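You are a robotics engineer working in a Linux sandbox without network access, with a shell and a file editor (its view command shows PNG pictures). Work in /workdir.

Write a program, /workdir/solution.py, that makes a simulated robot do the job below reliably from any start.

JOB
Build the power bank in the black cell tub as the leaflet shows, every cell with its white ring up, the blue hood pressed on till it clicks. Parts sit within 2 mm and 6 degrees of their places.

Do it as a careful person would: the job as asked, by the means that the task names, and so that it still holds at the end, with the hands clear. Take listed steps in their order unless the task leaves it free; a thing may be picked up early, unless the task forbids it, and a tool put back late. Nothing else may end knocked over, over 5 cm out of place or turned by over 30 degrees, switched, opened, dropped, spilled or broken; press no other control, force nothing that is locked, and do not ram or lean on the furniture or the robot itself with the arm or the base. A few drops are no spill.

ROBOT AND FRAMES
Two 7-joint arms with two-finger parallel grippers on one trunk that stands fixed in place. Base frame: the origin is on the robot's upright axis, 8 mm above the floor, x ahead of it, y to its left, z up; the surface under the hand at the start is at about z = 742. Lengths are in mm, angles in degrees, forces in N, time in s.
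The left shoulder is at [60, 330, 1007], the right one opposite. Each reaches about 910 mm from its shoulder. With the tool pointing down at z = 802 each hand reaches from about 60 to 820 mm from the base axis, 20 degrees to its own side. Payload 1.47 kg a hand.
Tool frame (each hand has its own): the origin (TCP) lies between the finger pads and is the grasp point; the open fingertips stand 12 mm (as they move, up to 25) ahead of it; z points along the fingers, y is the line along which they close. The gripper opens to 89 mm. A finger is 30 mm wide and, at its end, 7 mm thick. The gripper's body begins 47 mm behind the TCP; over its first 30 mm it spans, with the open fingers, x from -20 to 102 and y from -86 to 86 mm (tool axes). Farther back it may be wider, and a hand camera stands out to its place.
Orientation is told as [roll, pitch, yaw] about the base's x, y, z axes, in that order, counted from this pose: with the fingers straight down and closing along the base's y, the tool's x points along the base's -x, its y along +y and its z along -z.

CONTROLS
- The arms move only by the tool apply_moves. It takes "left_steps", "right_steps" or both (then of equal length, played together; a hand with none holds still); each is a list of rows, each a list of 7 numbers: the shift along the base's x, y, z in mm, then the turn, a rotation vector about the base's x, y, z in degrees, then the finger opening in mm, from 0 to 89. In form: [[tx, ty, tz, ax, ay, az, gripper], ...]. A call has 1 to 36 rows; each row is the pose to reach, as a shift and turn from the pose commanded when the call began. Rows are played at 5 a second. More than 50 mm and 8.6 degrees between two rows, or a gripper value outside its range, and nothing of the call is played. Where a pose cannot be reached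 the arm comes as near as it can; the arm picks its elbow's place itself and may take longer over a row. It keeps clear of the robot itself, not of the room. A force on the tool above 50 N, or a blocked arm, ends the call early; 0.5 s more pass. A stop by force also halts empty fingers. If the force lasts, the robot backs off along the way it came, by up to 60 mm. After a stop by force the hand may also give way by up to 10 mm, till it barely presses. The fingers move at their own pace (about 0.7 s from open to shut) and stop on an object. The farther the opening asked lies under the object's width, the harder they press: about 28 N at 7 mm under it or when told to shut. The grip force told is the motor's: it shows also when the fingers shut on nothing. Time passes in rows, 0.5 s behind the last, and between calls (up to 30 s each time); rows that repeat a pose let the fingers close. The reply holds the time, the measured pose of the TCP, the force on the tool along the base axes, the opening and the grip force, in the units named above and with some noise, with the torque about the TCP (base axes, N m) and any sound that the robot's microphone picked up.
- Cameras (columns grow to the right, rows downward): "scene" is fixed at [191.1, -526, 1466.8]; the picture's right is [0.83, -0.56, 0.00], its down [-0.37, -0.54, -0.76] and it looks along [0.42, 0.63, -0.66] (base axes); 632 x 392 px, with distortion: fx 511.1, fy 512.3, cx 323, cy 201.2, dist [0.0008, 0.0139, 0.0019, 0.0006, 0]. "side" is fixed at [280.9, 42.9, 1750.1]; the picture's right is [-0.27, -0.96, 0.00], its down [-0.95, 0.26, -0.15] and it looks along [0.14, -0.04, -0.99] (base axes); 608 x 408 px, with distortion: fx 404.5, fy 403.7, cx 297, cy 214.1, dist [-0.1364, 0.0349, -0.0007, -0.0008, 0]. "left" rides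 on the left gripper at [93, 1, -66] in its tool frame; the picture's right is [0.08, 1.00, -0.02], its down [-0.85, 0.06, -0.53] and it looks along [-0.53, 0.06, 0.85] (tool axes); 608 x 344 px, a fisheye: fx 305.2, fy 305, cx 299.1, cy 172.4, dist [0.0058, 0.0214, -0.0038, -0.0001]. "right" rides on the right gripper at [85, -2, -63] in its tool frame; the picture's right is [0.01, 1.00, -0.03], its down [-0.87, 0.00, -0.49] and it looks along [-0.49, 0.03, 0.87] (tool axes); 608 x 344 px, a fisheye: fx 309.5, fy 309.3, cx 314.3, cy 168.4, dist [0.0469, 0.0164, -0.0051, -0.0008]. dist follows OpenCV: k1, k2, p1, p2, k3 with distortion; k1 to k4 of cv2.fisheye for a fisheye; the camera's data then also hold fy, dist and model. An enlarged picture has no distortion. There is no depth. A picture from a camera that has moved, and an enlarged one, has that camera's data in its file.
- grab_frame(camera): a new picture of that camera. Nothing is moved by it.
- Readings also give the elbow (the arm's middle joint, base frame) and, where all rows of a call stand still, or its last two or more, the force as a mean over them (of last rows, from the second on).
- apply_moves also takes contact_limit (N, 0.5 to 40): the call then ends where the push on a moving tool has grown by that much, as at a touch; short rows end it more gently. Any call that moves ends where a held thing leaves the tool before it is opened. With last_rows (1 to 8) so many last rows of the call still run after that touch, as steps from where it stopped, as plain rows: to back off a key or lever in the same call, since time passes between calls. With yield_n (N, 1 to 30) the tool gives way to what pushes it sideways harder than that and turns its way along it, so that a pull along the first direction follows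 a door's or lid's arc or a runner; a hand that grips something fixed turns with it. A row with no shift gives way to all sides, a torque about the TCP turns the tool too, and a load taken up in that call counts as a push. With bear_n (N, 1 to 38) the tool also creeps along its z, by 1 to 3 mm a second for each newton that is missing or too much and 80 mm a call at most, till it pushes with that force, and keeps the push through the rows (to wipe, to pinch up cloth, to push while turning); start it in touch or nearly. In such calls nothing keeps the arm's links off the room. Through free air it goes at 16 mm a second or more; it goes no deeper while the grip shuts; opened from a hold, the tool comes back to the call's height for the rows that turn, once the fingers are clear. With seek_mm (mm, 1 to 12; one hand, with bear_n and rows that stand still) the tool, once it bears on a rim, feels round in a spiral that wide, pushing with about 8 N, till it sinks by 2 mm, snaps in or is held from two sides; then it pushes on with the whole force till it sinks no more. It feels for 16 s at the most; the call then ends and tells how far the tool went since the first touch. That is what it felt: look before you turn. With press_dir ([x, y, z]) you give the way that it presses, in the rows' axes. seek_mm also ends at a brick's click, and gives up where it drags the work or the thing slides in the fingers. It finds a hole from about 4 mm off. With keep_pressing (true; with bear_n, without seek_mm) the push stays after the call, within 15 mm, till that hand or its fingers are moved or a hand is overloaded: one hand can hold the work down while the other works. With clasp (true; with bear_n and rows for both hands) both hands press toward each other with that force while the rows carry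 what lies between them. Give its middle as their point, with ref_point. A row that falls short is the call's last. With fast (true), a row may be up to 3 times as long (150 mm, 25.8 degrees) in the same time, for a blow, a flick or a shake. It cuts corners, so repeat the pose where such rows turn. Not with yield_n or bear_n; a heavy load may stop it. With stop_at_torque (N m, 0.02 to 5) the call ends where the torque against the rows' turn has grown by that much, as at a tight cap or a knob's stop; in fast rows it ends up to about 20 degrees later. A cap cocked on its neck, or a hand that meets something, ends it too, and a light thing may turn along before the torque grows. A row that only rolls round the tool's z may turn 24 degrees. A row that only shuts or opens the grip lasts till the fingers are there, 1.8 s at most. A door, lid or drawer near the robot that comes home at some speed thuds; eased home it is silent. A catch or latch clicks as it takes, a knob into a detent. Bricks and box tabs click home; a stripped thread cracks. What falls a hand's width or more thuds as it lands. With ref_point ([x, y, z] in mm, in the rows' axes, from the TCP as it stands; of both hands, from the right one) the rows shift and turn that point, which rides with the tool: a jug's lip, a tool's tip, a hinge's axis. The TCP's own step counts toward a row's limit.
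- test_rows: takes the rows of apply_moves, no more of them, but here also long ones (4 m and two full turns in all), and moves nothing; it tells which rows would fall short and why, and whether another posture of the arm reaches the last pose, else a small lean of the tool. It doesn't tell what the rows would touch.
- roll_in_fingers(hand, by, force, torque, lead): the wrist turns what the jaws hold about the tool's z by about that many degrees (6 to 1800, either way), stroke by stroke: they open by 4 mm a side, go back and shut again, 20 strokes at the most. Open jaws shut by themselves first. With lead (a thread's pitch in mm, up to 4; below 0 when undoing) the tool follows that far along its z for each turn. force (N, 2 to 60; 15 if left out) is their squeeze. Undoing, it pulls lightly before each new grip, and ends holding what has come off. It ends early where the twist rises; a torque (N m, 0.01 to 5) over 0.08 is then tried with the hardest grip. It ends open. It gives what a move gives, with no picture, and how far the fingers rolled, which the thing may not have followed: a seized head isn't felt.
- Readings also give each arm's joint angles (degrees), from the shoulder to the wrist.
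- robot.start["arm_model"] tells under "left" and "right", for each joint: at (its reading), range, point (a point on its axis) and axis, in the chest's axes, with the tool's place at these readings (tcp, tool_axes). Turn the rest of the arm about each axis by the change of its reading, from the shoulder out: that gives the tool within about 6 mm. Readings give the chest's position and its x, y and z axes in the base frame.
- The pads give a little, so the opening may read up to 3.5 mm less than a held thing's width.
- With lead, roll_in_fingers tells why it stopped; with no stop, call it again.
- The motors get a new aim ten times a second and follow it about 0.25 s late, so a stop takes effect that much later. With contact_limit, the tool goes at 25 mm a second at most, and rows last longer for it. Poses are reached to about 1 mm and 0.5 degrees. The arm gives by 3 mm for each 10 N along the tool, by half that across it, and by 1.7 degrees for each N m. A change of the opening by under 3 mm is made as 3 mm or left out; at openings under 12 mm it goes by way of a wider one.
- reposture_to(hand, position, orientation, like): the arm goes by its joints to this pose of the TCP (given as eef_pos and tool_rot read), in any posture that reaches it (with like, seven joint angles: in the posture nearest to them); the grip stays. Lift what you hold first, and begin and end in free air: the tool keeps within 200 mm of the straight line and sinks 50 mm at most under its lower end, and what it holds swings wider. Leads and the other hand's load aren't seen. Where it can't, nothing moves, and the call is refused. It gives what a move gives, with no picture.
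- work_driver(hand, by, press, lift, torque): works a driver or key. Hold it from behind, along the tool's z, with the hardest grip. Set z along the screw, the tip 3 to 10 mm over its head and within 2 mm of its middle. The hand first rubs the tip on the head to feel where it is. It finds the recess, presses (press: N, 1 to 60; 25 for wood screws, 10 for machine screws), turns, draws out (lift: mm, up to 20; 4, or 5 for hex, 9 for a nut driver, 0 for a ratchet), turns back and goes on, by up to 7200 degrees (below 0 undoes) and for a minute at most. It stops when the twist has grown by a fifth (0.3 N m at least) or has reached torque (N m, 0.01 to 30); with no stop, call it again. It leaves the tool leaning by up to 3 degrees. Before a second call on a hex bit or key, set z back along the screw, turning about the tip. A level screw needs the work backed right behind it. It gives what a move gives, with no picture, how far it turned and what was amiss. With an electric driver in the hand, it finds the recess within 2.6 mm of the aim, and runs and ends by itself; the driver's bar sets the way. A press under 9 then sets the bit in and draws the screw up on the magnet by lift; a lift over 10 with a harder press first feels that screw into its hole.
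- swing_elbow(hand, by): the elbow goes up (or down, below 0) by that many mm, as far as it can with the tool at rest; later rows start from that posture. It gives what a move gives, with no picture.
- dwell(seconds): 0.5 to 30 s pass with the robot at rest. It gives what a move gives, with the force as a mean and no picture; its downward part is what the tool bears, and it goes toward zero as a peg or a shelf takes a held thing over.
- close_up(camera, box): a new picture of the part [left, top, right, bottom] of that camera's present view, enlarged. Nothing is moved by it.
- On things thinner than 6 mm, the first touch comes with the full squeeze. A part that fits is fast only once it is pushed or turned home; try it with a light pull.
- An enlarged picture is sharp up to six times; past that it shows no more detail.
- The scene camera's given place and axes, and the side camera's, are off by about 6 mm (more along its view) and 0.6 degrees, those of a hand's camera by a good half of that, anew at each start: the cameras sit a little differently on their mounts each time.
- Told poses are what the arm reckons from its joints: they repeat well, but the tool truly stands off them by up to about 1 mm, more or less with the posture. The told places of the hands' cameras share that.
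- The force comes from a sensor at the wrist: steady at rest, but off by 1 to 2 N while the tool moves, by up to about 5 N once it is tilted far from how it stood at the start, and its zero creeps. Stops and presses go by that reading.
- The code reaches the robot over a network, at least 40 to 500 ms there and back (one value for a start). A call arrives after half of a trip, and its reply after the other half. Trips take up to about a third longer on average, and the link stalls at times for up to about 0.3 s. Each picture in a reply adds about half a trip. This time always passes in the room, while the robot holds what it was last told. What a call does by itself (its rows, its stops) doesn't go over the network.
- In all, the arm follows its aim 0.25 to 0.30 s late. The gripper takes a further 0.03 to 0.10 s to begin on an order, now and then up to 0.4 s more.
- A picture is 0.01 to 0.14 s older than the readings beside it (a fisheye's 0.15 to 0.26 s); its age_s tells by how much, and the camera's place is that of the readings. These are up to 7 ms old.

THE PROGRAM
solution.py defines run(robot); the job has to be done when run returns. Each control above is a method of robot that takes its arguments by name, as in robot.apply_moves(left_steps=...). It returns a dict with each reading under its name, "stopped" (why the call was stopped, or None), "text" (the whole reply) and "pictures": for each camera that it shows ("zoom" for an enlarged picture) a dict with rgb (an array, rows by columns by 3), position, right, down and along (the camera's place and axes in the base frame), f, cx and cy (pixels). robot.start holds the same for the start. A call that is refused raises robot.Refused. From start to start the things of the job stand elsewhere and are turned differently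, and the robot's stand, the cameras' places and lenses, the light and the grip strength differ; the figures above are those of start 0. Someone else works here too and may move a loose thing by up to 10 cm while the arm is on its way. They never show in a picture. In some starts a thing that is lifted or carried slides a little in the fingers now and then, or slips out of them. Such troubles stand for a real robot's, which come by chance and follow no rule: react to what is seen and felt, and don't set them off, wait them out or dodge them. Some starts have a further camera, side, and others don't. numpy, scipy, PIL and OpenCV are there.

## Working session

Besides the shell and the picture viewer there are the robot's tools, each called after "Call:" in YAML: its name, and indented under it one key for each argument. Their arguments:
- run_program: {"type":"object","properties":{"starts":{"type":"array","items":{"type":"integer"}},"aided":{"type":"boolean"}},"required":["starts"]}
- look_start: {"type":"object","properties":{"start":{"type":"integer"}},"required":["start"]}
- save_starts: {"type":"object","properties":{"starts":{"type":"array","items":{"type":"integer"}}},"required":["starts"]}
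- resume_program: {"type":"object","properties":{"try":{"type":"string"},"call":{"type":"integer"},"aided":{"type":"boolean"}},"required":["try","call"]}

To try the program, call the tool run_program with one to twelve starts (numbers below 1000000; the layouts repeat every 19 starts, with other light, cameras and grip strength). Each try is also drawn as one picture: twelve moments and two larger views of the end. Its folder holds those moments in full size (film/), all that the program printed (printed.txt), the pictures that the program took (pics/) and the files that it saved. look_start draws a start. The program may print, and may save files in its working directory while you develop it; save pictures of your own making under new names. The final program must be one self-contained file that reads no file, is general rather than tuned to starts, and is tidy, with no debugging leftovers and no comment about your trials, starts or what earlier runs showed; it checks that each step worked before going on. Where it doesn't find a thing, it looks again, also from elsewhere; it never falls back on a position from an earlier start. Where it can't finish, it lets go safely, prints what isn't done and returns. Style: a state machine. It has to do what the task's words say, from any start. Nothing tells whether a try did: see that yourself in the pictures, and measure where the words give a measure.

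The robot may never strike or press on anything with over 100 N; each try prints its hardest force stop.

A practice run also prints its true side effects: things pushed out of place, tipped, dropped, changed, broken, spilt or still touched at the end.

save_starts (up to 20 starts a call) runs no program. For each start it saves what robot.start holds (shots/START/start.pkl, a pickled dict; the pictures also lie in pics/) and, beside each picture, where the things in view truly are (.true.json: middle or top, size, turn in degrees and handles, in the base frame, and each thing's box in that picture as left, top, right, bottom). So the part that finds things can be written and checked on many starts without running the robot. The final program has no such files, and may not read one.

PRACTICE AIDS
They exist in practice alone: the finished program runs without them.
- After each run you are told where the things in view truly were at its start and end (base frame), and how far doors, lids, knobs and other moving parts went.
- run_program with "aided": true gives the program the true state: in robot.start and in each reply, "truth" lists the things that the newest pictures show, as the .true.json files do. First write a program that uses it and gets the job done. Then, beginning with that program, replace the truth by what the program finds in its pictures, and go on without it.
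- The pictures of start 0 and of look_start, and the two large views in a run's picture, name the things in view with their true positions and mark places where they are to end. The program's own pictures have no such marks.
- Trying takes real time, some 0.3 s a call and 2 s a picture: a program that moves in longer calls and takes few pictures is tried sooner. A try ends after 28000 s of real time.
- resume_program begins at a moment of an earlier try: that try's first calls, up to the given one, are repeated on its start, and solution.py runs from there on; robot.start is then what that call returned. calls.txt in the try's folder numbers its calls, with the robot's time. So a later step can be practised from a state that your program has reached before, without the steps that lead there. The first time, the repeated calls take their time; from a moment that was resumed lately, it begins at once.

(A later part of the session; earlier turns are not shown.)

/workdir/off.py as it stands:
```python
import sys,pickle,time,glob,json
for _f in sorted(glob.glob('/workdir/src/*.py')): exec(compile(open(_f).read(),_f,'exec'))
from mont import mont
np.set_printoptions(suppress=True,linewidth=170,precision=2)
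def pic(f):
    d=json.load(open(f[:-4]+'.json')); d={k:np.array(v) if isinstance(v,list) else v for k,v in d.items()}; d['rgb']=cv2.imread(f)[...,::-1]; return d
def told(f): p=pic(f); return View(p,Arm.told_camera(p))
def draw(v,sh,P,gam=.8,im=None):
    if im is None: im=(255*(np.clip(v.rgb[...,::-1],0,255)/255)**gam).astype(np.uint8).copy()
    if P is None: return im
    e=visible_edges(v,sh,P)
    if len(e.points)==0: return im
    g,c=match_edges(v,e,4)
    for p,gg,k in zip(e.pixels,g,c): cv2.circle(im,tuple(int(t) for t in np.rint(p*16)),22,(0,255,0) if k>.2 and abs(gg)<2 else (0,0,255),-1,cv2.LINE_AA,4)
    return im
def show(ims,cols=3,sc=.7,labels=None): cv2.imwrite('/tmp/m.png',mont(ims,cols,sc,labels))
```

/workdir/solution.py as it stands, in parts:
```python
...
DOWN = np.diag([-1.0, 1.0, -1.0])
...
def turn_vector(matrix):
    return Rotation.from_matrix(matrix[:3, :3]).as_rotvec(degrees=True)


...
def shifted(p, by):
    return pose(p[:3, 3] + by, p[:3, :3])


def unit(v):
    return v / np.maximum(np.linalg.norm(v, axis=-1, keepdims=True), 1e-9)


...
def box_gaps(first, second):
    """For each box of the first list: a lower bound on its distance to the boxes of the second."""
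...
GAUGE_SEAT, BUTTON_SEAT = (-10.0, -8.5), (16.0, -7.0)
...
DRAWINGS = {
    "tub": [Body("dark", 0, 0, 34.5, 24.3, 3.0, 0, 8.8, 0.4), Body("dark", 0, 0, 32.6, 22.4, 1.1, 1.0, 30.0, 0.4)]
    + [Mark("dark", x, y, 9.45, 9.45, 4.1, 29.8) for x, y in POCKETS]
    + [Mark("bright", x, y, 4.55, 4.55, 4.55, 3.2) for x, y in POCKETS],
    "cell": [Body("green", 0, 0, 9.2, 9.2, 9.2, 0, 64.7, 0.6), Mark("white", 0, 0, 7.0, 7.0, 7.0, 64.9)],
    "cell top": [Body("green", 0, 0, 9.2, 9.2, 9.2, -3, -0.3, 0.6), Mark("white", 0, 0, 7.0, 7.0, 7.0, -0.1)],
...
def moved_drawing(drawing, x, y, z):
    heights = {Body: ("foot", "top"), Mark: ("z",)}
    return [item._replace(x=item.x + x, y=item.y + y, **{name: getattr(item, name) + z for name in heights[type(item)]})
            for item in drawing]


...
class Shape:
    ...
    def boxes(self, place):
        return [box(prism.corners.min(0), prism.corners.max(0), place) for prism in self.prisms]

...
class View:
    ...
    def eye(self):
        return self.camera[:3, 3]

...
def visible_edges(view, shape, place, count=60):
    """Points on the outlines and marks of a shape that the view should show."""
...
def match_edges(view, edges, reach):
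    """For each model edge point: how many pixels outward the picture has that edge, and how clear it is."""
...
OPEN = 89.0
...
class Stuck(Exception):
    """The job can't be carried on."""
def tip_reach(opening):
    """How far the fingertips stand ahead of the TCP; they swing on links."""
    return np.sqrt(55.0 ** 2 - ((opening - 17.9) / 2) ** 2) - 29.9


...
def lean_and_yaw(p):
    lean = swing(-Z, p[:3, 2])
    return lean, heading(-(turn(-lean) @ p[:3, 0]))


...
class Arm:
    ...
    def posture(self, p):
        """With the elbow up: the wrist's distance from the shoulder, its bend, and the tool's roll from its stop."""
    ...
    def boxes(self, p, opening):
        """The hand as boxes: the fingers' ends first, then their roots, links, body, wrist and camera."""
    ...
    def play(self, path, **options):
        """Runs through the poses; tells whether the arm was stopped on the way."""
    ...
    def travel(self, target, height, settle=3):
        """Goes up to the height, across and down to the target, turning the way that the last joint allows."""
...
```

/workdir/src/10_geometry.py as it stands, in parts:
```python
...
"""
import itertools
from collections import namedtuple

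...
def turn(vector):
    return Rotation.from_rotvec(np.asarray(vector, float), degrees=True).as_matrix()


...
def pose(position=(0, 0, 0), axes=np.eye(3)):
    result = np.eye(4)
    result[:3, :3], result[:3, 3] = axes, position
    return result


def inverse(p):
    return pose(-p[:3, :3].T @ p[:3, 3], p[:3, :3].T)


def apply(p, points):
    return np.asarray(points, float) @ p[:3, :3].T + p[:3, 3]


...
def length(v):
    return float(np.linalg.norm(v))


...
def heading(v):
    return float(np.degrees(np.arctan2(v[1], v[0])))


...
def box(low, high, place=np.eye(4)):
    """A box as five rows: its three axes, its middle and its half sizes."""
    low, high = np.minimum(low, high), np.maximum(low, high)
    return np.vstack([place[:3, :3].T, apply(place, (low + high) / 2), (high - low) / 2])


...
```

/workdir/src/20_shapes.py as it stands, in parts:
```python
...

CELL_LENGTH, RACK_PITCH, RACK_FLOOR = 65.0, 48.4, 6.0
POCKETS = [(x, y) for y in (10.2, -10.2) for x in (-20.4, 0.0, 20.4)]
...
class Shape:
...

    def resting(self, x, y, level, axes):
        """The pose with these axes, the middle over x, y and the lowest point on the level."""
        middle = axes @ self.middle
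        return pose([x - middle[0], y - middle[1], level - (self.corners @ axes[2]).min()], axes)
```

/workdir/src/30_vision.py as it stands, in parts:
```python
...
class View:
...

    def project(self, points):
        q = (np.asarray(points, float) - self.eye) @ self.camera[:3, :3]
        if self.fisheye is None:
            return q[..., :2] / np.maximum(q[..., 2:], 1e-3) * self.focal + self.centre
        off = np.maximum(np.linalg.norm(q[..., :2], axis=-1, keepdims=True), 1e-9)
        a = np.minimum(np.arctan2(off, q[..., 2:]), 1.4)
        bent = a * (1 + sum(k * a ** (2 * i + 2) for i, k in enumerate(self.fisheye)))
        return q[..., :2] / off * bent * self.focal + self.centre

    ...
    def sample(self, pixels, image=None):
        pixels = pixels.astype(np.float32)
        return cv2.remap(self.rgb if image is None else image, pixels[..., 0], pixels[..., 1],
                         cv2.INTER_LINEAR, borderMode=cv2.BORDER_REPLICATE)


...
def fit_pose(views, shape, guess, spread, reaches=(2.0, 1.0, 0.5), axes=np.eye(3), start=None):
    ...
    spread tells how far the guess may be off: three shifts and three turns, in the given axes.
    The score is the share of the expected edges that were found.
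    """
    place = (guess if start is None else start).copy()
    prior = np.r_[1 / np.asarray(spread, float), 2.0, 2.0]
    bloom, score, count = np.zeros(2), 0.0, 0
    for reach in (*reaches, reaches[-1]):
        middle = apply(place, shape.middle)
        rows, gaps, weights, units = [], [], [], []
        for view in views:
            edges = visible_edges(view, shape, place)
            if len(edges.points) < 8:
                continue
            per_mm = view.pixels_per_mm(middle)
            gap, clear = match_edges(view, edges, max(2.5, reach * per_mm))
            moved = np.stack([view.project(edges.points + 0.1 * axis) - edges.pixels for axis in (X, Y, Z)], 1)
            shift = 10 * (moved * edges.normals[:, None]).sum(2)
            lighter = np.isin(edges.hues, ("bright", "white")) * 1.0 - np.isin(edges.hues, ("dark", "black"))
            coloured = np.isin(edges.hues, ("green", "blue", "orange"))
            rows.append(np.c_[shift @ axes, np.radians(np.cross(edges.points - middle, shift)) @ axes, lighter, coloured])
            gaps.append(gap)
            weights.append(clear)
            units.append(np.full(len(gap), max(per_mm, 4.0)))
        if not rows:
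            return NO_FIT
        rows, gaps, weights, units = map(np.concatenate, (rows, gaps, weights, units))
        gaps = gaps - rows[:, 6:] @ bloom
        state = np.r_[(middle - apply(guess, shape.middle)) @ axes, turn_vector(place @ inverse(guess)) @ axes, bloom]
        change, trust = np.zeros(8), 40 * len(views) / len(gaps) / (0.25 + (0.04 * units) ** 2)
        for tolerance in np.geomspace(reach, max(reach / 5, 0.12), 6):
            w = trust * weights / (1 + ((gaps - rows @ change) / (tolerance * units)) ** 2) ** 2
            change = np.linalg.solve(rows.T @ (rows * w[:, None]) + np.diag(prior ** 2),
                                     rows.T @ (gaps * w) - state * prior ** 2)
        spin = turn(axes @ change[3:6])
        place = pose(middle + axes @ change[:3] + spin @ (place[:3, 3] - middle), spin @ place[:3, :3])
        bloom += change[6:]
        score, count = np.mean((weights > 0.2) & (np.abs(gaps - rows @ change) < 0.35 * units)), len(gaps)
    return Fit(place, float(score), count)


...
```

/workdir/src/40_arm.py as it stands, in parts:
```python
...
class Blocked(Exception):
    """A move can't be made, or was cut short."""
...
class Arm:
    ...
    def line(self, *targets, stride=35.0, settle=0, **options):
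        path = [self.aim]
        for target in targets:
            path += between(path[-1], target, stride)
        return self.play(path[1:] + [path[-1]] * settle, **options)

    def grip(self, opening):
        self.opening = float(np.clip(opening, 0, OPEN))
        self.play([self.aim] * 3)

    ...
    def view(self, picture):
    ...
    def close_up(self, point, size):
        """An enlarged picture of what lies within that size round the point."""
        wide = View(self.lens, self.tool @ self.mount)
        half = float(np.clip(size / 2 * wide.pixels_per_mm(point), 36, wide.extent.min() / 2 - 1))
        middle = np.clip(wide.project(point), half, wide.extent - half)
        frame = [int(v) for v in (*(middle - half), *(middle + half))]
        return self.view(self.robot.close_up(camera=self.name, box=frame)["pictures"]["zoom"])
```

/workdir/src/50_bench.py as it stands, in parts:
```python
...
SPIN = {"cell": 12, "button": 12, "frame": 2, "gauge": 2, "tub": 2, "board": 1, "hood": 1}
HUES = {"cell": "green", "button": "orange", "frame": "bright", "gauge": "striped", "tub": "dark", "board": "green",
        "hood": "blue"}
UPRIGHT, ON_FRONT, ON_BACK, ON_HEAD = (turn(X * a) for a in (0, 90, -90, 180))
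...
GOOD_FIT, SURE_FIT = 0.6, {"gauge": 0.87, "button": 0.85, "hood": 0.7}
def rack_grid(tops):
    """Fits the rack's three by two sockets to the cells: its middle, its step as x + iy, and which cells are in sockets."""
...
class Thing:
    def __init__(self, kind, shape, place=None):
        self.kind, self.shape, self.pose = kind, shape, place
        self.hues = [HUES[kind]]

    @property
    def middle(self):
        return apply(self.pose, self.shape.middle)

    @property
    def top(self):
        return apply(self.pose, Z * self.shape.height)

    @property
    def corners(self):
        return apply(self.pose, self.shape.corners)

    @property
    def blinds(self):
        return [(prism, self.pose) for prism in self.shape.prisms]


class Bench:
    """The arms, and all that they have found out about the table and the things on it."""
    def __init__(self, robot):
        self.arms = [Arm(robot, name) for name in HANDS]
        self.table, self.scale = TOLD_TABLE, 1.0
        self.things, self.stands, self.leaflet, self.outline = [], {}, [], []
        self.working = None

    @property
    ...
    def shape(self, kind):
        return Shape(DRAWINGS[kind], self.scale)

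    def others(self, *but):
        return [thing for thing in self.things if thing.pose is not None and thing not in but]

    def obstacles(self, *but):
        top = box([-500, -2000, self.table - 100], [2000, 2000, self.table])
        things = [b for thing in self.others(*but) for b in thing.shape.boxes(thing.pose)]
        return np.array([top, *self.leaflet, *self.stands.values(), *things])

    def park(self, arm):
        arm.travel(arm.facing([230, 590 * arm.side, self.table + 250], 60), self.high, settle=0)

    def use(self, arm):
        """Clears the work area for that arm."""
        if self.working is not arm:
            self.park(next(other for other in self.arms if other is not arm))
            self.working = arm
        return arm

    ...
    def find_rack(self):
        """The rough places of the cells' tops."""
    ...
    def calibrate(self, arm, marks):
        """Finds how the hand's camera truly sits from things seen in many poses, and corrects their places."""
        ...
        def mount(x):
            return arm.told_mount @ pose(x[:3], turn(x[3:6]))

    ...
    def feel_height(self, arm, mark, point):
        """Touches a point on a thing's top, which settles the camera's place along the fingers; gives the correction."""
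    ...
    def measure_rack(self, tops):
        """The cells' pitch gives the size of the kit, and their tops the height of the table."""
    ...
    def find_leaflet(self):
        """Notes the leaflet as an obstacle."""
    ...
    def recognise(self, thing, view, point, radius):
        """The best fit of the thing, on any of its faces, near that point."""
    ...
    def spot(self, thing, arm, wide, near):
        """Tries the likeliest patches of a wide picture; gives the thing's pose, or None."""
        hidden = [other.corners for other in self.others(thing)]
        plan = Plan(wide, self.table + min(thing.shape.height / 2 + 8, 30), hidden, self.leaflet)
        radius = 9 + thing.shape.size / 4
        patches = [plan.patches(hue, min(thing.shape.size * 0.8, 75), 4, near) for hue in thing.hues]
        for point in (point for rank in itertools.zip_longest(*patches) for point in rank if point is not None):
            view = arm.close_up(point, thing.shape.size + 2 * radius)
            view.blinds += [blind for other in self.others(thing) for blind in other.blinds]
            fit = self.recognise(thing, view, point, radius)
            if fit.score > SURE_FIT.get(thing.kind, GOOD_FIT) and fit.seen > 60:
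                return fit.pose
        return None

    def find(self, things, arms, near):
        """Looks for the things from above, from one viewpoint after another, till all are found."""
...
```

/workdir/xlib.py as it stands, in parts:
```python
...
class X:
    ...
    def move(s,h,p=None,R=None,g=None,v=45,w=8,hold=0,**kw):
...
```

View /tmp/m.png

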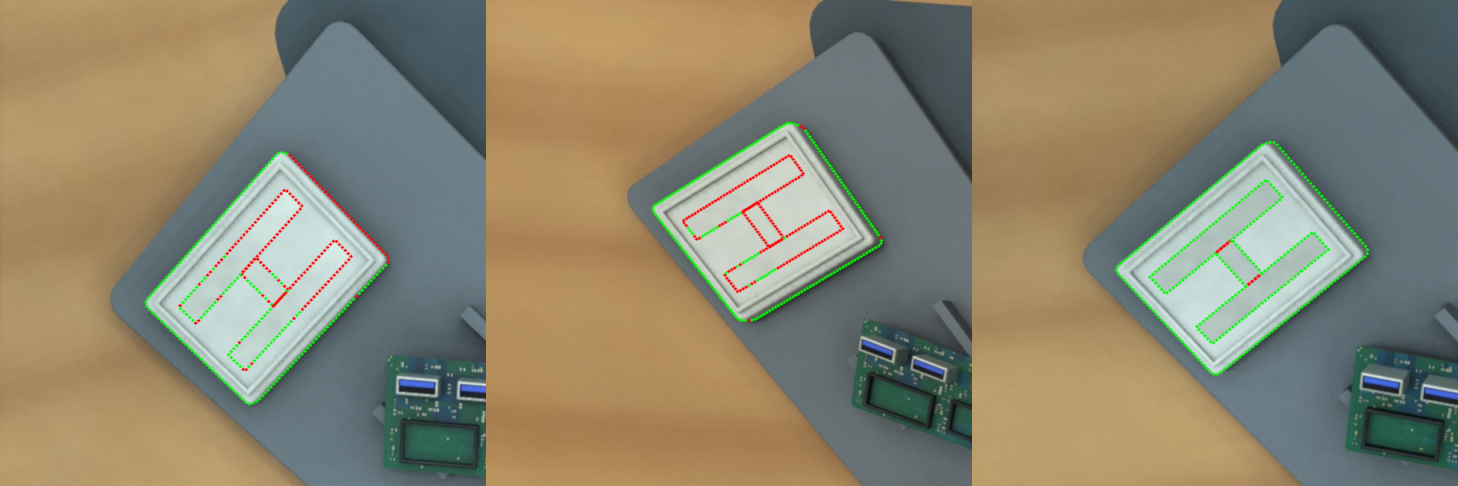

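```bash
cd /workdir && python - <<'E'
s=open('src/30_vision.py').read()
s=s.replace("rows, gaps, weights, units = [], [], [], []","rows, gaps, weights, units, certain = [], [], [], [], []")
s=s.replace("""            units.append(np.full(len(gap), max(per_mm, 4.0)))
""","""            units.append(np.full(len(gap), max(per_mm, 4.0)))
            certain.append(np.where(edges.hues == "grey", 0.15, 1.0))
""")
s=s.replace("rows, gaps, weights, units = map(np.concatenate, (rows, gaps, weights, units))","rows, gaps, weights, units, certain = map(np.concatenate, (rows, gaps, weights, units, certain))")
s=s.replace("""        score, count = np.mean((weights > 0.2) & (np.abs(gaps - rows @ change) < 0.35 * units)), len(gaps)
""","""        found = (weights > 0.2) & (np.abs(gaps - rows @ change) < 0.35 * units)
        score, count = np.average(found, weights=certain), len(gaps)
""")
s=s.replace('''    def project(self, points):''','''    def behind(self, blinds):
        twin = copy.copy(self)
        twin.blinds = self.blinds + blinds
        return twin

    def project(self, points):''')
open('src/30_vision.py','w').write(s)
s=open('src/10_geometry.py').read()
s=s.replace("import itertools\n","import copy\nimport enum\nimport itertools\n")
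open('src/10_geometry.py','w').write(s)
s=open('src/20_shapes.py').read()
s=s.replace('''    def resting(self''','''    def blinds(self, place):
        return [(prism, place) for prism in self.prisms]

    def resting(self''')
open('src/20_shapes.py','w').write(s)
s=open('src/40_arm.py').read()
s=s.replace('''    def grip(self, opening):''','''    def steer(self, target, **options):
        """Moves by what the tool truly lacks to the target, and lets it come to rest."""
        self.aim = self.tool
        return self.line(target, settle=2, **options)

    def grip(self, opening):''')
open('src/40_arm.py','w').write(s)
s=open('src/50_bench.py').read()
s=s.replace('''
    @property
    def blinds(self):
        return [(prism, self.pose) for prism in self.shape.prisms]
''','')
s=s.replace('''            view = arm.close_up(point, thing.shape.size + 2 * radius)
            view.blinds += [blind for other in self.others(thing) for blind in other.blinds]
''','''            view = arm.close_up(point, thing.shape.size + 2 * radius).behind(self.blinds(thing))
''')
s=s.replace('''    def obstacles(self''','''    def blinds(self, *but):
        return [blind for thing in self.others(*but) for blind in thing.shape.blinds(thing.pose)]

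    def obstacles(self''')
s+='''
    def survey(self):
        """Calibrates the hands' cameras and finds everything."""
        rings = [Thing("cell", self.shape("ring"), pose(top)) for top in self.find_rack()]
        near, ready = np.mean([ring.top for ring in rings], 0), []
        for arm in sorted(self.arms, key=lambda arm: length(arm.shoulder - near)):
            if self.calibrate(arm, rings):
                tops = np.array([ring.top for ring in rings])
                self.measure_rack(tops)
                for ring in rings:
                    ring.shape = self.shape("ring")
                ring = min(itertools.compress(rings, rack_grid(tops)[2]), key=lambda ring: abs(length(ring.top - arm.shoulder) - 500))
                self.measure_rack(tops + Z * self.feel_height(arm, ring, ring.top))
                ready.append(arm)
        if not ready:
            raise Blocked("no hand camera could be calibrated")
        self.find_leaflet()
        parts = [Thing(kind, self.shape(kind)) for kind in ("hood", "tub", "frame", "board", "button", "gauge")]
        self.things += [Thing("cell", self.shape("cell")) for _ in POCKETS[len(rings):]] + parts
        self.find([thing for thing in self.things if thing.pose is None], self.arms, near)
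        frame, board, button, gauge = parts[2:]
        for arm in self.arms:
            if arm not in ready and self.calibrate(arm, parts[2:]):
                self.feel_height(arm, frame, apply(frame.pose, Z * FRAME_PLATE * self.scale))
                ready.append(arm)
        self.ready = ready
        along = turn(Z * heading(button.middle + gauge.middle - 2 * board.middle))
        self.stands["rest"] = box([-98, -60, 0], [86, 60, 4], pose([*board.middle[:2], self.table], along))
        self.stands["rails"] = box([-22, -34, 0], [22, 34, 11], pose([*board.middle[:2], self.table], along))
        self.outline += [thing.middle[:2] for thing in self.things]
'''
open('src/50_bench.py','w').write(s)
s=open('src/20_shapes.py').read()
s=s.replace("CELL_LENGTH, RACK_PITCH, RACK_FLOOR = 65.0, 48.4, 6.0","CELL_LENGTH, RACK_PITCH, RACK_FLOOR, FRAME_PLATE = 65.0, 48.4, 6.0, 7.3")
open('src/20_shapes.py','w').write(s)
E
cat > a.py <<'E'
from off import *
ims=[]
for s in (3,8,13,14):
    T={}
    for f in glob.glob(f'shots/{s}/pics/*.true.json'):
        for t in json.load(open(f))['things']: T[t['name'].split()[-1]]=t
    r=T['rest']; R=pose(r['centre'],turn(Z*(r['yaw']+90)))
    print(s,r['size'],{k:(apply(inverse(R),T[k]['centre']).round()[:2].tolist(),(T[k]['yaw']-r['yaw']+90)%180-90) for k in('frame','board','gauge','button')})
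    for c in ('right','scene'):
        v=told(f'shots/{s}/pics/000_{c}.png')
        u,w=np.meshgrid(np.arange(-110,110,.6),np.arange(80,-80,-.6))
        ims.append(v.sample(v.project(apply(R,np.dstack([u,w,0*u+3]))))[...,::-1].astype(np.uint8))
show(ims,4,1)
E
python a.py
```

```text
3 [114.0, 176.0, 13.0] {'frame': ([-56.0, -0.0], 13.0), 'board': ([6.0, -0.0], -76.0), 'gauge': ([60.0, 24.0], 0.0), 'button': ([60.0, -28.0], 88.0)}
8 [112.0, 168.0, 13.0] {'frame': ([-43.0, 13.0], 4.0), 'board': ([19.0, 2.0], 31.0), 'gauge': ([57.0, 24.0], 0.0), 'button': ([58.0, -26.0], 5.0)}
13 [109.0, 177.0, 14.0] {'frame': ([-56.0, -14.0], -2.0), 'board': ([14.0, -2.0], -51.0), 'gauge': ([60.0, 23.0], 0.0), 'button': ([61.0, -26.0], 48.0)}
14 [112.0, 170.0, 13.0] {'frame': ([-56.0, 13.0], -16.0), 'board': ([4.0, 5.0], -9.0), 'gauge': ([58.0, 24.0], 0.0), 'button': ([58.0, -27.0], 58.0)}
```

View /tmp/m.png

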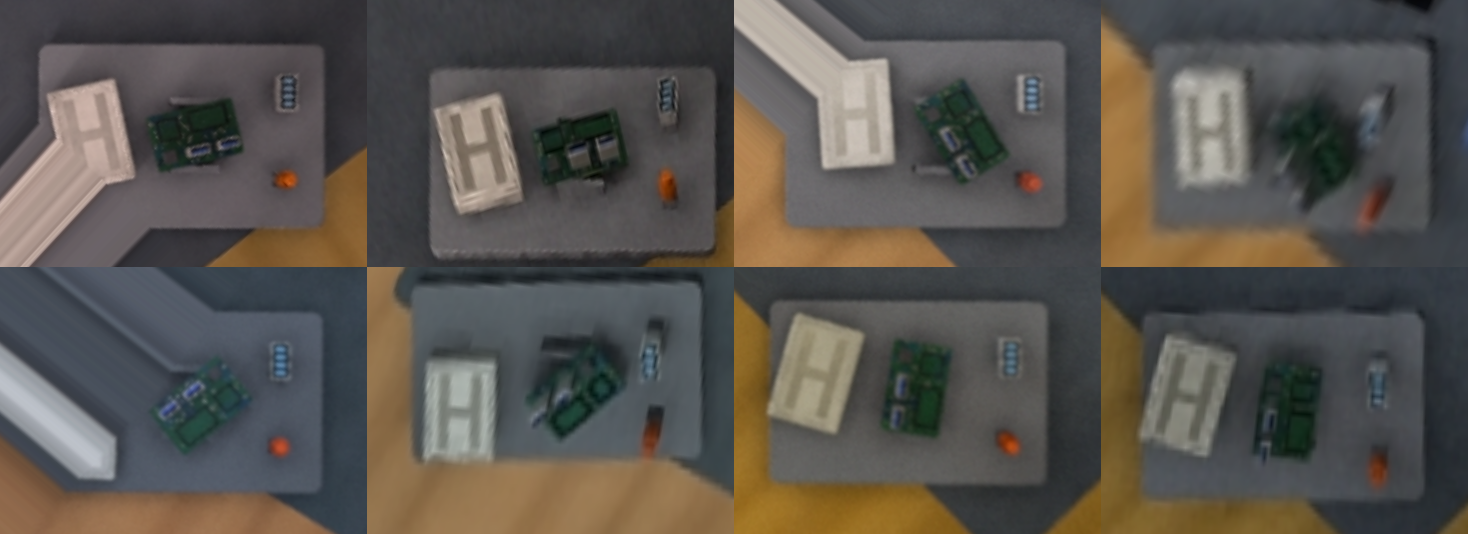

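```bash
cd /workdir && python - <<'E'
s=open('src/50_bench.py').read()
a=s.index("        along = turn(Z * heading(button.middle")
b=s.index("        self.outline += [thing.middle")
s=s[:a]+'''        posts = (button.middle + gauge.middle) / 2
        rest = pose([*posts[:2], self.table], turn(Z * heading(2 * posts - frame.middle - board.middle)))
        self.stands.update(rest=box([-152, -62, 0], [32, 62, 3], rest), rails=box([-71, -25, 0], [-35, 25, 11], rest))
'''+s[b:]
s=s.replace("        self.working = None\n","        self.working, self.ready = None, []\n",1)
open('src/50_bench.py','w').write(s)
E
cat > src/60_plan.py <<'E'


# ---------------------------------------------------------------- choosing hands and grips

# The leaflet's steps. seat: the part's place in the tub. entry: how far above that it starts to go in.
# release: how far above that the fingers let go. guides: the parts of the bank that it has to fit.
Step = namedtuple("Step", "kind seat entry release guides")
STEPS = [Step("cell", (x, y, 3.0), 27.0, 12.5, ("tub",)) for x, y in POCKETS] + [
    Step("frame", (0, 0, 63.0), 5.0, 0, ("cell",)),
    Step("board", (0, 0, 70.0), 2.2, 0, ("frame",)),
    Step("gauge", (*GAUGE_SEAT, 71.6), 2.7, 0, ("board",)),
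    Step("button", (*BUTTON_SEAT, 71.6), 2.7, 0, ("board",)),
    Step("hood", (0, 0, 8.8), 61.2, 0, ("frame", "board"))]

# Ways to hold a part: its width between the fingers, the closing line's angle to its y, a point on it,
# how far the tips pass that point, and the tool's leans from straight above.
HOLDS = {
    "cell": [(18.4, 0, (0, 0, 54), 0, (0,)), (18.4, 0, (0, 0, 46), -4.5, (45,)), (18.4, 0, (0, 0, 34), 6.5, (90,))],
    "frame": [(64.9, 90, (0, 0, 1.3), 0, (0,)), (44.5, 0, (0, 0, 1.3), 0, (0,))],
    "board": [(5.8, 0, (-7.5, 10, 5.3), 0, (0,))],
    "gauge": [(22.0, 90, (0, -3.5, 3.5), 0, (0,))],
    "button": [(7.4, 0, (x, 0, 8.6), 0, (0,)) for x in (0, 5)],
    "hood": [(48.6, 0, (0, 0, 54), 0, (0,)), (69.0, 90, (0, 0, 54), 0, (0,)), (69.0, 90, (0, 0, 40), 0, (90, -90)),
             (69.0, 90, (0, 0, 54), 4, (30, 45, 60, -30, -45, -60))],
}
Grip = namedtuple("Grip", "arm tool width upright")
Move = namedtuple("Move", "grip start end final")


def grips(kind, scale, arms):
    for arm, (width, yaw, point, past, leans), flip in itertools.product(arms, HOLDS[kind], (0, 180)):
        for lean in leans:
            axes = turn(Z * yaw) @ turn(Y * lean) @ turn(Z * flip) @ DOWN
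            tcp = np.array(point) * scale + axes[:, 2] * (past - tip_reach(width * scale))
            yield Grip(arm, pose(tcp, axes), width * scale, lean == 0)


def spins(kind):
    return [pose(axes=turn(Z * 360 * k / SPIN[kind])) for k in range(SPIN[kind])]


def wide_opening(width):
    return min(width + 11, OPEN)


def narrow_opening(width):
    return max(width + 5, 12.5)


class Bank(Thing):
    """The tub with the parts that are in it so far."""

    def __init__(self, place, scale):
        super().__init__("tub", None, place)
        self.scale, self.parts = scale, []
        self.add("tub", (0, 0, 0))

    def add(self, kind, seat):
        self.parts.append((kind, seat))
        self.hues = list(dict.fromkeys(HUES[kind] for kind, _ in self.parts[::-1] if kind not in ("gauge", "button")))
        self.shape = self.shape_of(HUES)

    def shape_of(self, kinds):
        return Shape([item for kind, seat in self.parts if kind in kinds for item in moved_drawing(DRAWINGS[kind], *seat)],
                     self.scale)

    def blinds_for(self, kinds):
        """What hides those of its parts: the ones that were put on them."""
        order = [kind for kind, _ in self.parts]
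        later = set(order[order.index(kinds[0]):]) - set(kinds)
        return self.shape_of(later).blinds(self.pose) if later else []


class Planner:
    """Finds the easiest way to bring a part to its seat, if need be by setting it down and taking it anew."""
    REGRIP = 4.0

    def __init__(self, bench):
        self.bench, self.random = bench, np.random.default_rng(0)

    @staticmethod
    def effort(grip, place, opening, obstacles):
        tool = place @ grip.tool
        strain = grip.arm.strain(tool) if tool[2, 2] < -0.45 else np.inf
        if np.isinf(strain):
            return strain
        spare = box_gaps(grip.arm.boxes(tool, opening), obstacles) - [0.2, 0.2, 2, 2, 5, 5, 8, 15, 6, 8]
        return np.inf if spare.min() < 0 else strain + 2 / (1 + spare.min() / 2) + abs(grip.arm.posture(tool)[2] - 180) / 900

    def efforts(self, thing, options, place, opening, obstacles, bias=lambda tool: 0.0):
        """For each grip: the least effort over the turns that leave the part looking the same, and that turn."""
        turned = [place @ spin for spin in spins(thing.kind)]
        table = np.array([[self.effort(grip, p, opening(grip.width), obstacles) + bias(p @ grip.tool) for p in turned]
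                          for grip in options])
        return table.min(1), [turned[k] for k in table.argmin(1)]

    def stops(self, thing):
        """Poses on free spots of the table in which the thing could be set down."""
        bench, spots = self.bench, []
        hull = cv2.convexHull(np.array(bench.outline, np.float32))
        obstacles, half = bench.obstacles(thing)[1:], thing.shape.size / 2.5
        grid = [(x, y) for x in np.arange(240.0, 720, 20) for y in np.arange(-300.0, 300, 20)
                if cv2.pointPolygonTest(hull, (x, y), True) > -15] + [tuple(thing.middle[:2])]
        room = box_gaps([box([x - 1, y - 1, bench.table], [x + 1, y + 1, bench.table + 60]) for x, y in grid], obstacles)
        for index in np.argsort(np.abs(np.array(grid) - [450, 0]).sum(1) / 10 - np.minimum(room, 100)):
            if room[index] > half + 8 and all(length(np.subtract(grid[index], spot)) > 70 for spot in spots):
                spots.append(grid[index])
        faces = [UPRIGHT] + ([] if thing.pose[2, 2] > 0.7 else [thing.pose[:3, :3] if thing.pose[2, 2] > -0.7 else ON_FRONT])
        return [thing.shape.resting(x, y, bench.table, turn(Z * yaw) @ face) for x, y in spots[:7] for face in faces
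                for yaw in range(0, 360 // (SPIN[thing.kind] if face is UPRIGHT else 1), 30)]

    def plan(self, thing, seat, doubt):
        """The next move. With doubt, as after a failed try, near equals of the best way get their turn."""
        options = list(grips(thing.kind, self.bench.scale, self.bench.ready))
        obstacles = self.bench.obstacles(thing)

        def chance(_):
            return doubt * self.random.random()

        def from_the_front(tool):
            return chance(tool) + (0.6 * (1 + tool[:3, 0] @ seat[:3, 1]) if thing.kind == "cell" else 0)

        taking, starts = self.efforts(thing, options, thing.pose, wide_opening, obstacles, chance)
        seating, ends = self.efforts(thing, options, seat, narrow_opening, obstacles, from_the_front)
        taking += [0.3 * (grip.arm is not self.bench.working) for grip in options]
        seating += [0 if grip.upright else np.inf for grip in options]
        best = (taking + seating).argmin()
        stops = [] if taking[best] + seating[best] < 2 * self.REGRIP else self.stops(thing)
        if stops:
            setting, places = zip(*(self.efforts(thing, options, stop, wide_opening, obstacles) for stop in stops))
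            setting, onward = np.array(setting), seating
            for _ in range(3):
                by_stop = setting + (setting + onward).min(1, keepdims=True) + self.REGRIP
                onward = np.minimum(seating, by_stop.min(0))
            best = (taking + onward).argmin()
            if taking[best] + onward[best] < taking[best] + seating[best]:
                return Move(options[best], starts[best], places[by_stop[:, best].argmin()][best], False)
        if np.isinf(taking[best] + seating[best]):
            raise Stuck(f"no hand can bring the {thing.kind} to its seat")
        return Move(options[best], starts[best], ends[best], True)
E
cat > src/70_build.py <<'E'


# ---------------------------------------------------------------- the state machine

State = enum.Enum("State", "SURVEY CHOOSE EXAMINE PLAN APPROACH GRASP ALIGN INSERT SET_DOWN CHECK PRESS SEARCH "
                           "RECOVER FINISH GIVE_UP DONE")
STILL = (4, 4, 4, 0.2, 0.2, 4)
FAIR_FIT = 0.45


def crossing(views, points):
    """Where the lines of sight to the points meet, and by how much they miss that place."""
    across = [np.eye(3) - np.outer(*[unit(point - view.eye)] * 2) for view, point in zip(views, points)]
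    meeting = np.linalg.solve(sum(across) + 1e-3 * np.eye(3), sum(a @ p for a, p in zip(across, points)) + 1e-3 * points[-1])
    return meeting, max(length(a @ (meeting - p)) for a, p in zip(across, points))


class Builder:
    def __init__(self, robot):
        self.bench = Bench(robot)
        self.planner = Planner(self.bench)
        self.steps = list(STEPS)
        self.bank = self.part = self.move = self.hold = self.goal = None
        self.setbacks, self.reason = 0, ""

    @property
    def step(self):
        return self.steps[0]

    @property
    def arm(self):
        return self.bench.working

    @property
    def seat(self):
        return self.bank.pose @ pose(np.array(self.step.seat) * self.bench.scale)

    def run(self):
        state = State.SURVEY
        while state is not State.DONE:
            try:
                state = getattr(self, state.name.lower())()
            except Slipped:
                state = self.setback("a part slipped out of the fingers", State.RECOVER)
            except Blocked as trouble:
                state = self.setback(str(trouble), State.RECOVER)
            except Stuck as trouble:
                state, self.reason = State.GIVE_UP, str(trouble)

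    def setback(self, reason, state):
        print("Setback:", reason)
        self.setbacks, self.reason = self.setbacks + 1, reason
        return state if self.setbacks < 10 else State.GIVE_UP

    # ------------------------------------------------------------ looking

    def clear_above(self, tool, margin=8):
        """The tool pose, raised till the hand and its load keep that far from everything."""
        arm = self.arm
        obstacles = self.bench.obstacles(*[self.part] * bool(arm.holding))
        for _ in range(30):
            load = self.part.shape.boxes(tool @ self.hold) if arm.holding else []
            if box_gaps(arm.boxes(tool, arm.opening) + load, obstacles).min() > margin:
                break
            tool = shifted(tool, 4 * Z)
        return tool

    def load_blinds(self):
        return self.part.shape.blinds(self.arm.tool @ self.hold) if self.arm.holding else []

    def go(self, target):
        """Takes the hand to the target: straight if that is near, else over the tops of all things."""
        arm = self.arm
        if length((target - arm.aim)[:2, 3]) < 75 and length(turn_vector(target @ inverse(arm.aim))) < 15:
            height = max(target[2, 3], arm.aim[2, 3])
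            arm.line(*(shifted(p, Z * (height - p[2, 3])) for p in (arm.aim, target)), target, stride=25, settle=3)
        else:
            hanging = np.linalg.norm(apply(self.hold, self.part.shape.corners), axis=1).max() if arm.holding else 0
            arm.travel(target, self.bench.table + 105 + max(hanging, 45))

    def measure(self, shape, place, tool, blinds, order=(1, 0)):
        """The pose of a shape from two sides, looking from near the tool pose, which moves with it; None if it is gone."""
        relative, views, middles = inverse(place) @ tool, [], []
        for far in order:
            self.go(self.clear_above(place @ relative @ pose([-55 * far, 0, -12 - 48 * far])))
            view = self.arm.close_up(apply(place, shape.middle), shape.size + 24).behind(blinds + self.load_blinds())
            fit = locate(view, shape, place, 12)
            if fit.score < FAIR_FIT or fit.seen < 25:
                return None
            place = fit.pose
            views.append(view)
            middles.append(apply(place, shape.middle))
        meeting, miss = crossing(views, middles)
        if miss > 1.5 or length(meeting - middles[-1]) > 16:
            return None
        fit = fit_pose(views, shape, shifted(place, meeting - middles[-1]), STILL)
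        return fit.pose if fit.score > FAIR_FIT else None

    def measure_hold(self):
        """Updates how the part sits in the fingers."""
        arm, shape = self.arm, self.part.shape
        view = arm.close_up(apply(arm.tool @ self.hold, shape.middle), shape.size + 14)
        fit = fit_pose([view], shape, view.tool @ self.hold, (0.4, 0.5, 0.3, 0.5, 1.0, 1.0), axes=view.tool[:3, :3])
        if fit.score > FAIR_FIT:
            self.hold = inverse(view.tool) @ fit.pose

    # ------------------------------------------------------------ the states

    def survey(self):
        bench = self.bench
        bench.survey()
        tub = next(thing for thing in bench.things if thing.kind == "tub")
        front = min((tub.pose @ spin for spin in spins("tub")), key=lambda p: p[0, 1])
        self.bank = bench.things[bench.things.index(tub)] = Bank(front, bench.scale)
        return State.CHOOSE

    def choose(self):
        if not self.steps:
            return State.FINISH
        self.setbacks = 0
        loose = [thing for thing in self.bench.things if thing.kind == self.step.kind]
        self.part = min(loose, key=lambda thing: length(thing.middle - self.bank.middle))
        return State.EXAMINE if self.part.kind == "hood" else State.PLAN

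    def examine(self):
        """Looks at a part along its own axis, which shows which way round it lies."""
        bench, part = self.bench, self.part
        stands = [(arm, pose(part.middle, turn(Z * yaw) @ DOWN) @ pose([out, 0, -130]))
                  for arm in bench.ready for yaw in range(0, 360, 20) for out in (-30, 30, 90)]

        def drawback(stand):
            arm, tool = stand
            sight = unit(apply(tool, arm.mount[:3, 3]) - part.middle)
            cramped = box_gaps(arm.boxes(tool, OPEN), bench.obstacles()).min() < 20
            return arm.strain(tool) + 0.3 * (arm is not self.arm) + 9 * cramped - 5 * min(abs(sight @ part.pose[:3, 2]), 0.8)

        arm, tool = min(stands, key=drawback)
        bench.use(arm).travel(tool, bench.high)
        fit = bench.recognise(part, arm.close_up(part.middle, part.shape.size + 40).behind(bench.blinds(part)), part.middle, 20)
        if fit.score < GOOD_FIT:
            return self.setback(f"the {part.kind} isn't where it was", State.SEARCH)
        part.pose = fit.pose
        return State.PLAN

    def plan(self):
        seat = shifted(self.seat, Z * self.step.release)
        self.move = self.planner.plan(self.part, seat, 0.5 * self.setbacks)
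        self.part.pose = self.move.start
        self.bench.use(self.move.grip.arm)
        return State.APPROACH

    def approach(self):
        part, grip = self.part, self.move.grip
        self.arm.opening = wide_opening(grip.width)
        place = self.measure(part.shape, part.pose, part.pose @ grip.tool, self.bench.blinds(part))
        if place is None:
            return self.setback(f"the {part.kind} isn't where it was", State.SEARCH)
        part.pose = pose(place[:3, 3], part.pose[:3, :3]) if SPIN[part.kind] > 2 and abs(place[2, 2]) > 0.7 else place
        return State.GRASP

    def grasp(self):
        arm, part, grip = self.arm, self.part, self.move.grip
        tool = part.pose @ grip.tool
        if arm.steer(shifted(tool, 3 * Z), stride=5, contact_limit=5) or arm.steer(tool, stride=3, contact_limit=5):
            return self.setback(f"the fingers met something on their way to the {part.kind}", State.RECOVER)
        self.hold = inverse(arm.tool) @ part.pose
        self.hold[1, 3] = inverse(grip.tool)[1, 3]
        arm.grip(max(grip.width - 8, 0))
        if not -4 < arm.width - grip.width < 2.5:
            return self.setback(f"the fingers didn't get the {part.kind}", State.RECOVER)
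        arm.holding = grip.width - 4.5
        arm.line(shifted(tool, 25 * Z), stride=8)
        return State.ALIGN if self.move.final else State.SET_DOWN

    def align(self):
        bank, step = self.bank, self.step
        spin = min(spins(step.kind), key=lambda spin: length(turn_vector(self.seat @ spin @ inverse(self.move.end))))
        tool = shifted(self.seat @ spin @ inverse(self.hold), Z * step.entry * self.bench.scale)
        place = self.measure(bank.shape_of(step.guides), bank.pose, tool, self.bench.blinds(bank, self.part) + bank.blinds_for(step.guides))
        if place is None:
            return self.setback("the tub isn't where it was", State.SEARCH)
        bank.pose = place
        self.measure_hold()
        self.goal = self.seat @ spin
        return State.INSERT

    def insert(self):
        arm, step, scale = self.arm, self.step, self.bench.scale
        seated, entry = self.goal @ inverse(self.hold), step.entry * scale
        for above in (5, 2.5, 1.5):
            arm.steer(shifted(seated, Z * (entry + above)), stride=5, contact_limit=4)
        arm.steer(shifted(seated, Z * (entry - 3.5)), stride=0.8, contact_limit=4)
        if arm.tool[2, 3] - seated[2, 3] > entry - 1.3:
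            arm.play([arm.aim] * 3, bear_n=8, seek_mm=3)
        if arm.tool[2, 3] - seated[2, 3] > 0.8:
            arm.line(shifted(arm.aim, Z * (seated[2, 3] + (step.release or -1.5) - arm.tool[2, 3])), stride=2, contact_limit=6)
        self.let_go()
        return State.CHECK

    def let_go(self):
        arm = self.arm
        self.part.pose = arm.tool @ self.hold
        arm.holding = False
        arm.grip(narrow_opening(self.move.grip.width))
        arm.line(self.clear_above(shifted(arm.aim, 8 * Z)), stride=10)

    def set_down(self):
        arm = self.arm
        self.go(shifted(self.move.end @ inverse(self.hold), 25 * Z))
        self.measure_hold()
        tool = self.move.end @ inverse(self.hold)
        arm.steer(shifted(tool, 5 * Z), stride=5, contact_limit=5)
        arm.steer(shifted(tool, -3 * Z), stride=0.8, contact_limit=3)
        self.let_go()
        return State.EXAMINE

    def check(self):
        part, bank, step = self.part, self.bank, self.step
        place = self.measure(part.shape, self.goal, self.goal @ inverse(self.hold), self.bench.blinds(part), (0, 1))
        print("CHECK", step.kind, None if place is None else ((inverse(self.goal) @ place)[:3, 3].round(2), turn_vector(inverse(self.goal) @ place).round(1)))
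        if step.kind == "hood":
            return State.PRESS
        self.bench.things.remove(part)
        bank.add(step.kind, step.seat)
        self.steps.pop(0)
        return State.CHOOSE

    def press(self):
        arm = self.arm
        top = apply(self.goal, Z * self.part.shape.height)
        tool = min((pose(top + Z * tip_reach(0), self.goal[:3, :3] @ turn(Z * yaw) @ DOWN) for yaw in (90, -90)), key=arm.strain)
        arm.line(shifted(arm.aim, 20 * Z))
        arm.opening = 0.0
        self.go(shifted(tool, 25 * Z))
        arm.line(shifted(tool, -3 * Z), stride=2, contact_limit=4)
        arm.play([arm.aim] * 10, bear_n=38)
        arm.line(shifted(tool, 4 * Z), settle=2)
        arm.line(shifted(tool, -3 * Z), stride=0.6, contact_limit=3)
        arm.line(shifted(tool, 30 * Z))
        self.steps.pop(0)
        return State.CHOOSE

    def search(self):
        raise Stuck(self.reason)

    def recover(self):
        raise Stuck(self.reason)

    def finish(self):
        self.bench.park(self.arm)
        print("The power bank is built.")
        return State.DONE

    def give_up(self):
        print("Not done:", ", ".join(step.kind for step in self.steps), "-", self.reason)
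        return State.DONE


def run(robot):
    Builder(robot).run()
E
cat > dbg.py <<'E'


# ======== development hooks
import pickle, time, builtins, traceback
np.set_printoptions(suppress=True, linewidth=200, precision=2)
_L = []; _V = []; _B = []
def print(*a):
    _L.append(" ".join(str(x) for x in a)); open('log.txt', 'a').write(_L[-1] + "\n")
def _draw(v, sh, P, label):
    im = (255 * (np.clip(v.rgb[..., ::-1], 0, 255) / 255) ** .8).astype(np.uint8).copy()
    if P is not None:
        e = visible_edges(v, sh, P)
        if len(e.points):
            g, c = match_edges(v, e, 4)
            for p, gg, k in zip(e.pixels, g, c):
                cv2.circle(im, tuple(int(t) for t in np.rint(p * 16)), 22, (0, 255, 0) if k > .2 and abs(gg) < 2 else (0, 0, 255), -1, cv2.LINE_AA, 4)
    cv2.putText(im, label, (4, 22), 0, .7, (0, 255, 255), 2)
    return im
def _keep(tag, v, sh, guess, f):
    n = len(_V); _V.append(0)
    cv2.imwrite('v%03d.jpg' % n, _draw(v, sh, f.pose, '%d %s %.2f %d' % (n, tag, f.score, f.seen)))
    pic = dict(v.picture); pic['rgb'] = cv2.imencode('.png', pic['rgb'])[1]
    pickle.dump((tag, pic, v.camera, getattr(v, 'tool', None), [(p.__dict__, w) for p, w in v.blinds], {**sh.__dict__, 'prisms': [p.__dict__ for p in sh.prisms]}, guess, f.pose), open('v%03d.pkl' % n, 'wb'))
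    d = None if f.pose is None or guess is None else (f.pose[:3, 3] - guess[:3, 3], turn_vector(f.pose @ inverse(guess)))
    print('   v%d' % n, tag, '%.2f' % f.score, f.seen, *(d or ()))
import sys as _sys
_loc, _fit, _rec, _play = locate, fit_pose, Bench.recognise, Arm.play
def locate(view, shape, place, *a, **k):
    f = _loc(view, shape, place, *a, **k)
    if _sys._getframe(1).f_code.co_name != 'calibrate': _keep('loc', view, shape, place, f)
    return f
def fit_pose(views, shape, guess, *a, **k):
    f = _fit(views, shape, guess, *a, **k); who = _sys._getframe(1).f_code.co_name
    if who in ('measure_hold', 'feel_height'): _keep(who[-4:], views[0], shape, guess, f)
    elif len(views) > 1 and f.pose is not None: print('   joint %.2f' % f.score, f.pose[:3, 3], 'tilt', f.pose[:2, 2] * 57.3, 'yaw %.2f' % heading(f.pose[:3, 0]))
    return f
def _rec2(self, thing, view, point, *a, **k):
    f = _rec(self, thing, view, point, *a, **k); _keep('rec ' + thing.kind + str(point[:2].round()), view, thing.shape, None, f); return f
Bench.recognise = _rec2
def _play2(self, path, **o):
    b = _B[0]; h = self.heard
    try: return _play(self, path, **o)
    finally:
        if b.now in ('insert', 'press', 'grasp', 'set_down') or self.reading['stopped']:
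            if b.now in ('insert',): d = inverse(b.goal) @ self.tool @ b.hold; rel = (d[:3, 3], turn_vector(d))
            elif b.now == 'press': rel = (apply(inverse(b.goal), self.tool[:3, 3]) - Z * (tip_reach(0) + b.part.shape.height),)
            else: rel = (self.tool[:3, 3] - path[-1][:3, 3], turn_vector(self.tool @ inverse(path[-1])))
            extra = [l for l in self.reading['text'].splitlines() if not l.startswith(('left_', 'right_', 'time_s', 'chest'))]
            print('     mv', *rel, 'F', self.force, 'w', self.width, *o.values(), ' '.join(extra)[:260])
Arm.play = _play2
def _wrap(name):
    f = getattr(Builder, name)
    def g(self):
        self.now = name; a = self.bench.working
        print('%s %s %s t=%.0f cpu=%.0f' % (name.upper(), self.steps[0].kind if self.steps else '', a.name if a else '', a.reading['time_s'] if a else 0, time.process_time()))
        r = f(self)
        if name == 'survey':
            print('  scale %.4f table %.1f' % (self.bench.scale, self.bench.table), [(x.name, (inverse(x.told_mount) @ x.mount)[:3, 3]) for x in self.bench.ready])
        if name == 'plan' and self.move:
            m = self.move; g0, g1 = m.start @ m.grip.tool, m.end @ m.grip.tool
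            print('  ', m.grip.arm.name, 'w%.0f' % m.grip.width, 'final', m.final, *[x for g_ in (g0, g1) for x in (g_[:3, 3].round(), 'lean', lean_and_yaw(g_)[0][:2].round(), 'yaw %.0f' % lean_and_yaw(g_)[1], 'strain %.1f' % m.grip.arm.strain(g_))])
        return r
    setattr(Builder, name, g)
for _s in State:
    if _s is not State.DONE: _wrap(_s.name.lower())
def run(robot):
    b = Builder(robot); b.now = ''; _B.append(b)
    try: b.run()
    except Exception: print(traceback.format_exc())
    builtins.print("\n".join([l for l in _L[:-1] if l.startswith('Setback')][-8:] + _L[-1:])[-700:])
E
cat > mk.sh <<'E'
#!/bin/sh
cd /workdir; if [ "$1" = final ]; then cat src/*.py > solution.py; else cat src/*.py dbg.py $1 > solution.py; fi; python -c "import solution"
E
chmod +x mk.sh; ./mk.sh
```

```text
(no output)
```

Call:
run_program:
  starts: [0]
  aided: true

```text
start 0: the program ran to its end; ended at 276 s after 203 calls; force stops 0; side effects: none; picture: runs/009_start0/film.png
truly, at the start (base frame, mm): black cell tub middle [608.0, 87.0, 757.0], turned 49.0 degrees; green round cell middle [342.0, 144.0, 781.0], turned -13.0 degrees; green round cell middle [341.0, 95.0, 781.0], turned -177.0 degrees; green round cell middle [391.0, 143.0, 781.0], turned 111.0 degrees; green round cell middle [390.0, 94.0, 781.0], turned 145.0 degrees; green round cell middle [439.0, 142.0, 781.0], turned -88.0 degrees; green round cell middle [439.0, 93.0, 781.0], turned 118.0 degrees; white contact frame middle [344.0, -8.0, 753.0], turned 93.0 degrees; power board middle [416.0, -35.0, 761.0], turned -97.0 degrees; charge gauge middle [471.0, -18.0, 759.0], turned -97.0 degrees; orange push button middle [465.0, -67.0, 762.0], turned 152.0 degrees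; blue hood middle [572.0, -183.0, 767.0], turned 43.0 degrees; grey board rest middle [410.0, -34.0, 749.0], turned -97.0 degrees; grey cell rack middle [390.0, 119.0, 752.0], turned -91.0 degrees
truly, at the end (base frame, mm): black cell tub middle [608.0, 91.0, 757.0], turned 52.0 degrees; green round cell middle [342.0, 144.0, 781.0], turned -13.0 degrees; green round cell middle [342.0, 95.0, 781.0], turned -174.0 degrees; green round cell middle [604.0, 68.0, 778.0], turned 71.0 degrees; green round cell middle [613.0, 114.0, 778.0], turned 111.0 degrees; green round cell middle [600.0, 97.0, 778.0], turned -127.0 degrees; green round cell middle [587.0, 81.0, 778.0], turned -4.0 degrees; white contact frame middle [344.0, -8.0, 753.0], turned 93.0 degrees; power board middle [416.0, -35.0, 761.0], turned -97.0 degrees; charge gauge middle [471.0, -18.0, 759.0], turned -97.0 degrees; orange push button middle [465.0, -67.0, 762.0], turned 152.0 degrees; blue hood middle [572.0, -183.0, 767.0], turned 43.0 degrees; grey cell rack middle [390.0, 119.0, 752.0], turned -91.0 degrees; grey board rest middle [410.0, -34.0, 749.0], turned -97.0 degrees
Setback: a part slipped out of the fingers
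Not done: cell, cell, frame, board, gauge, button, hood - a part slipped out of the fingers
```

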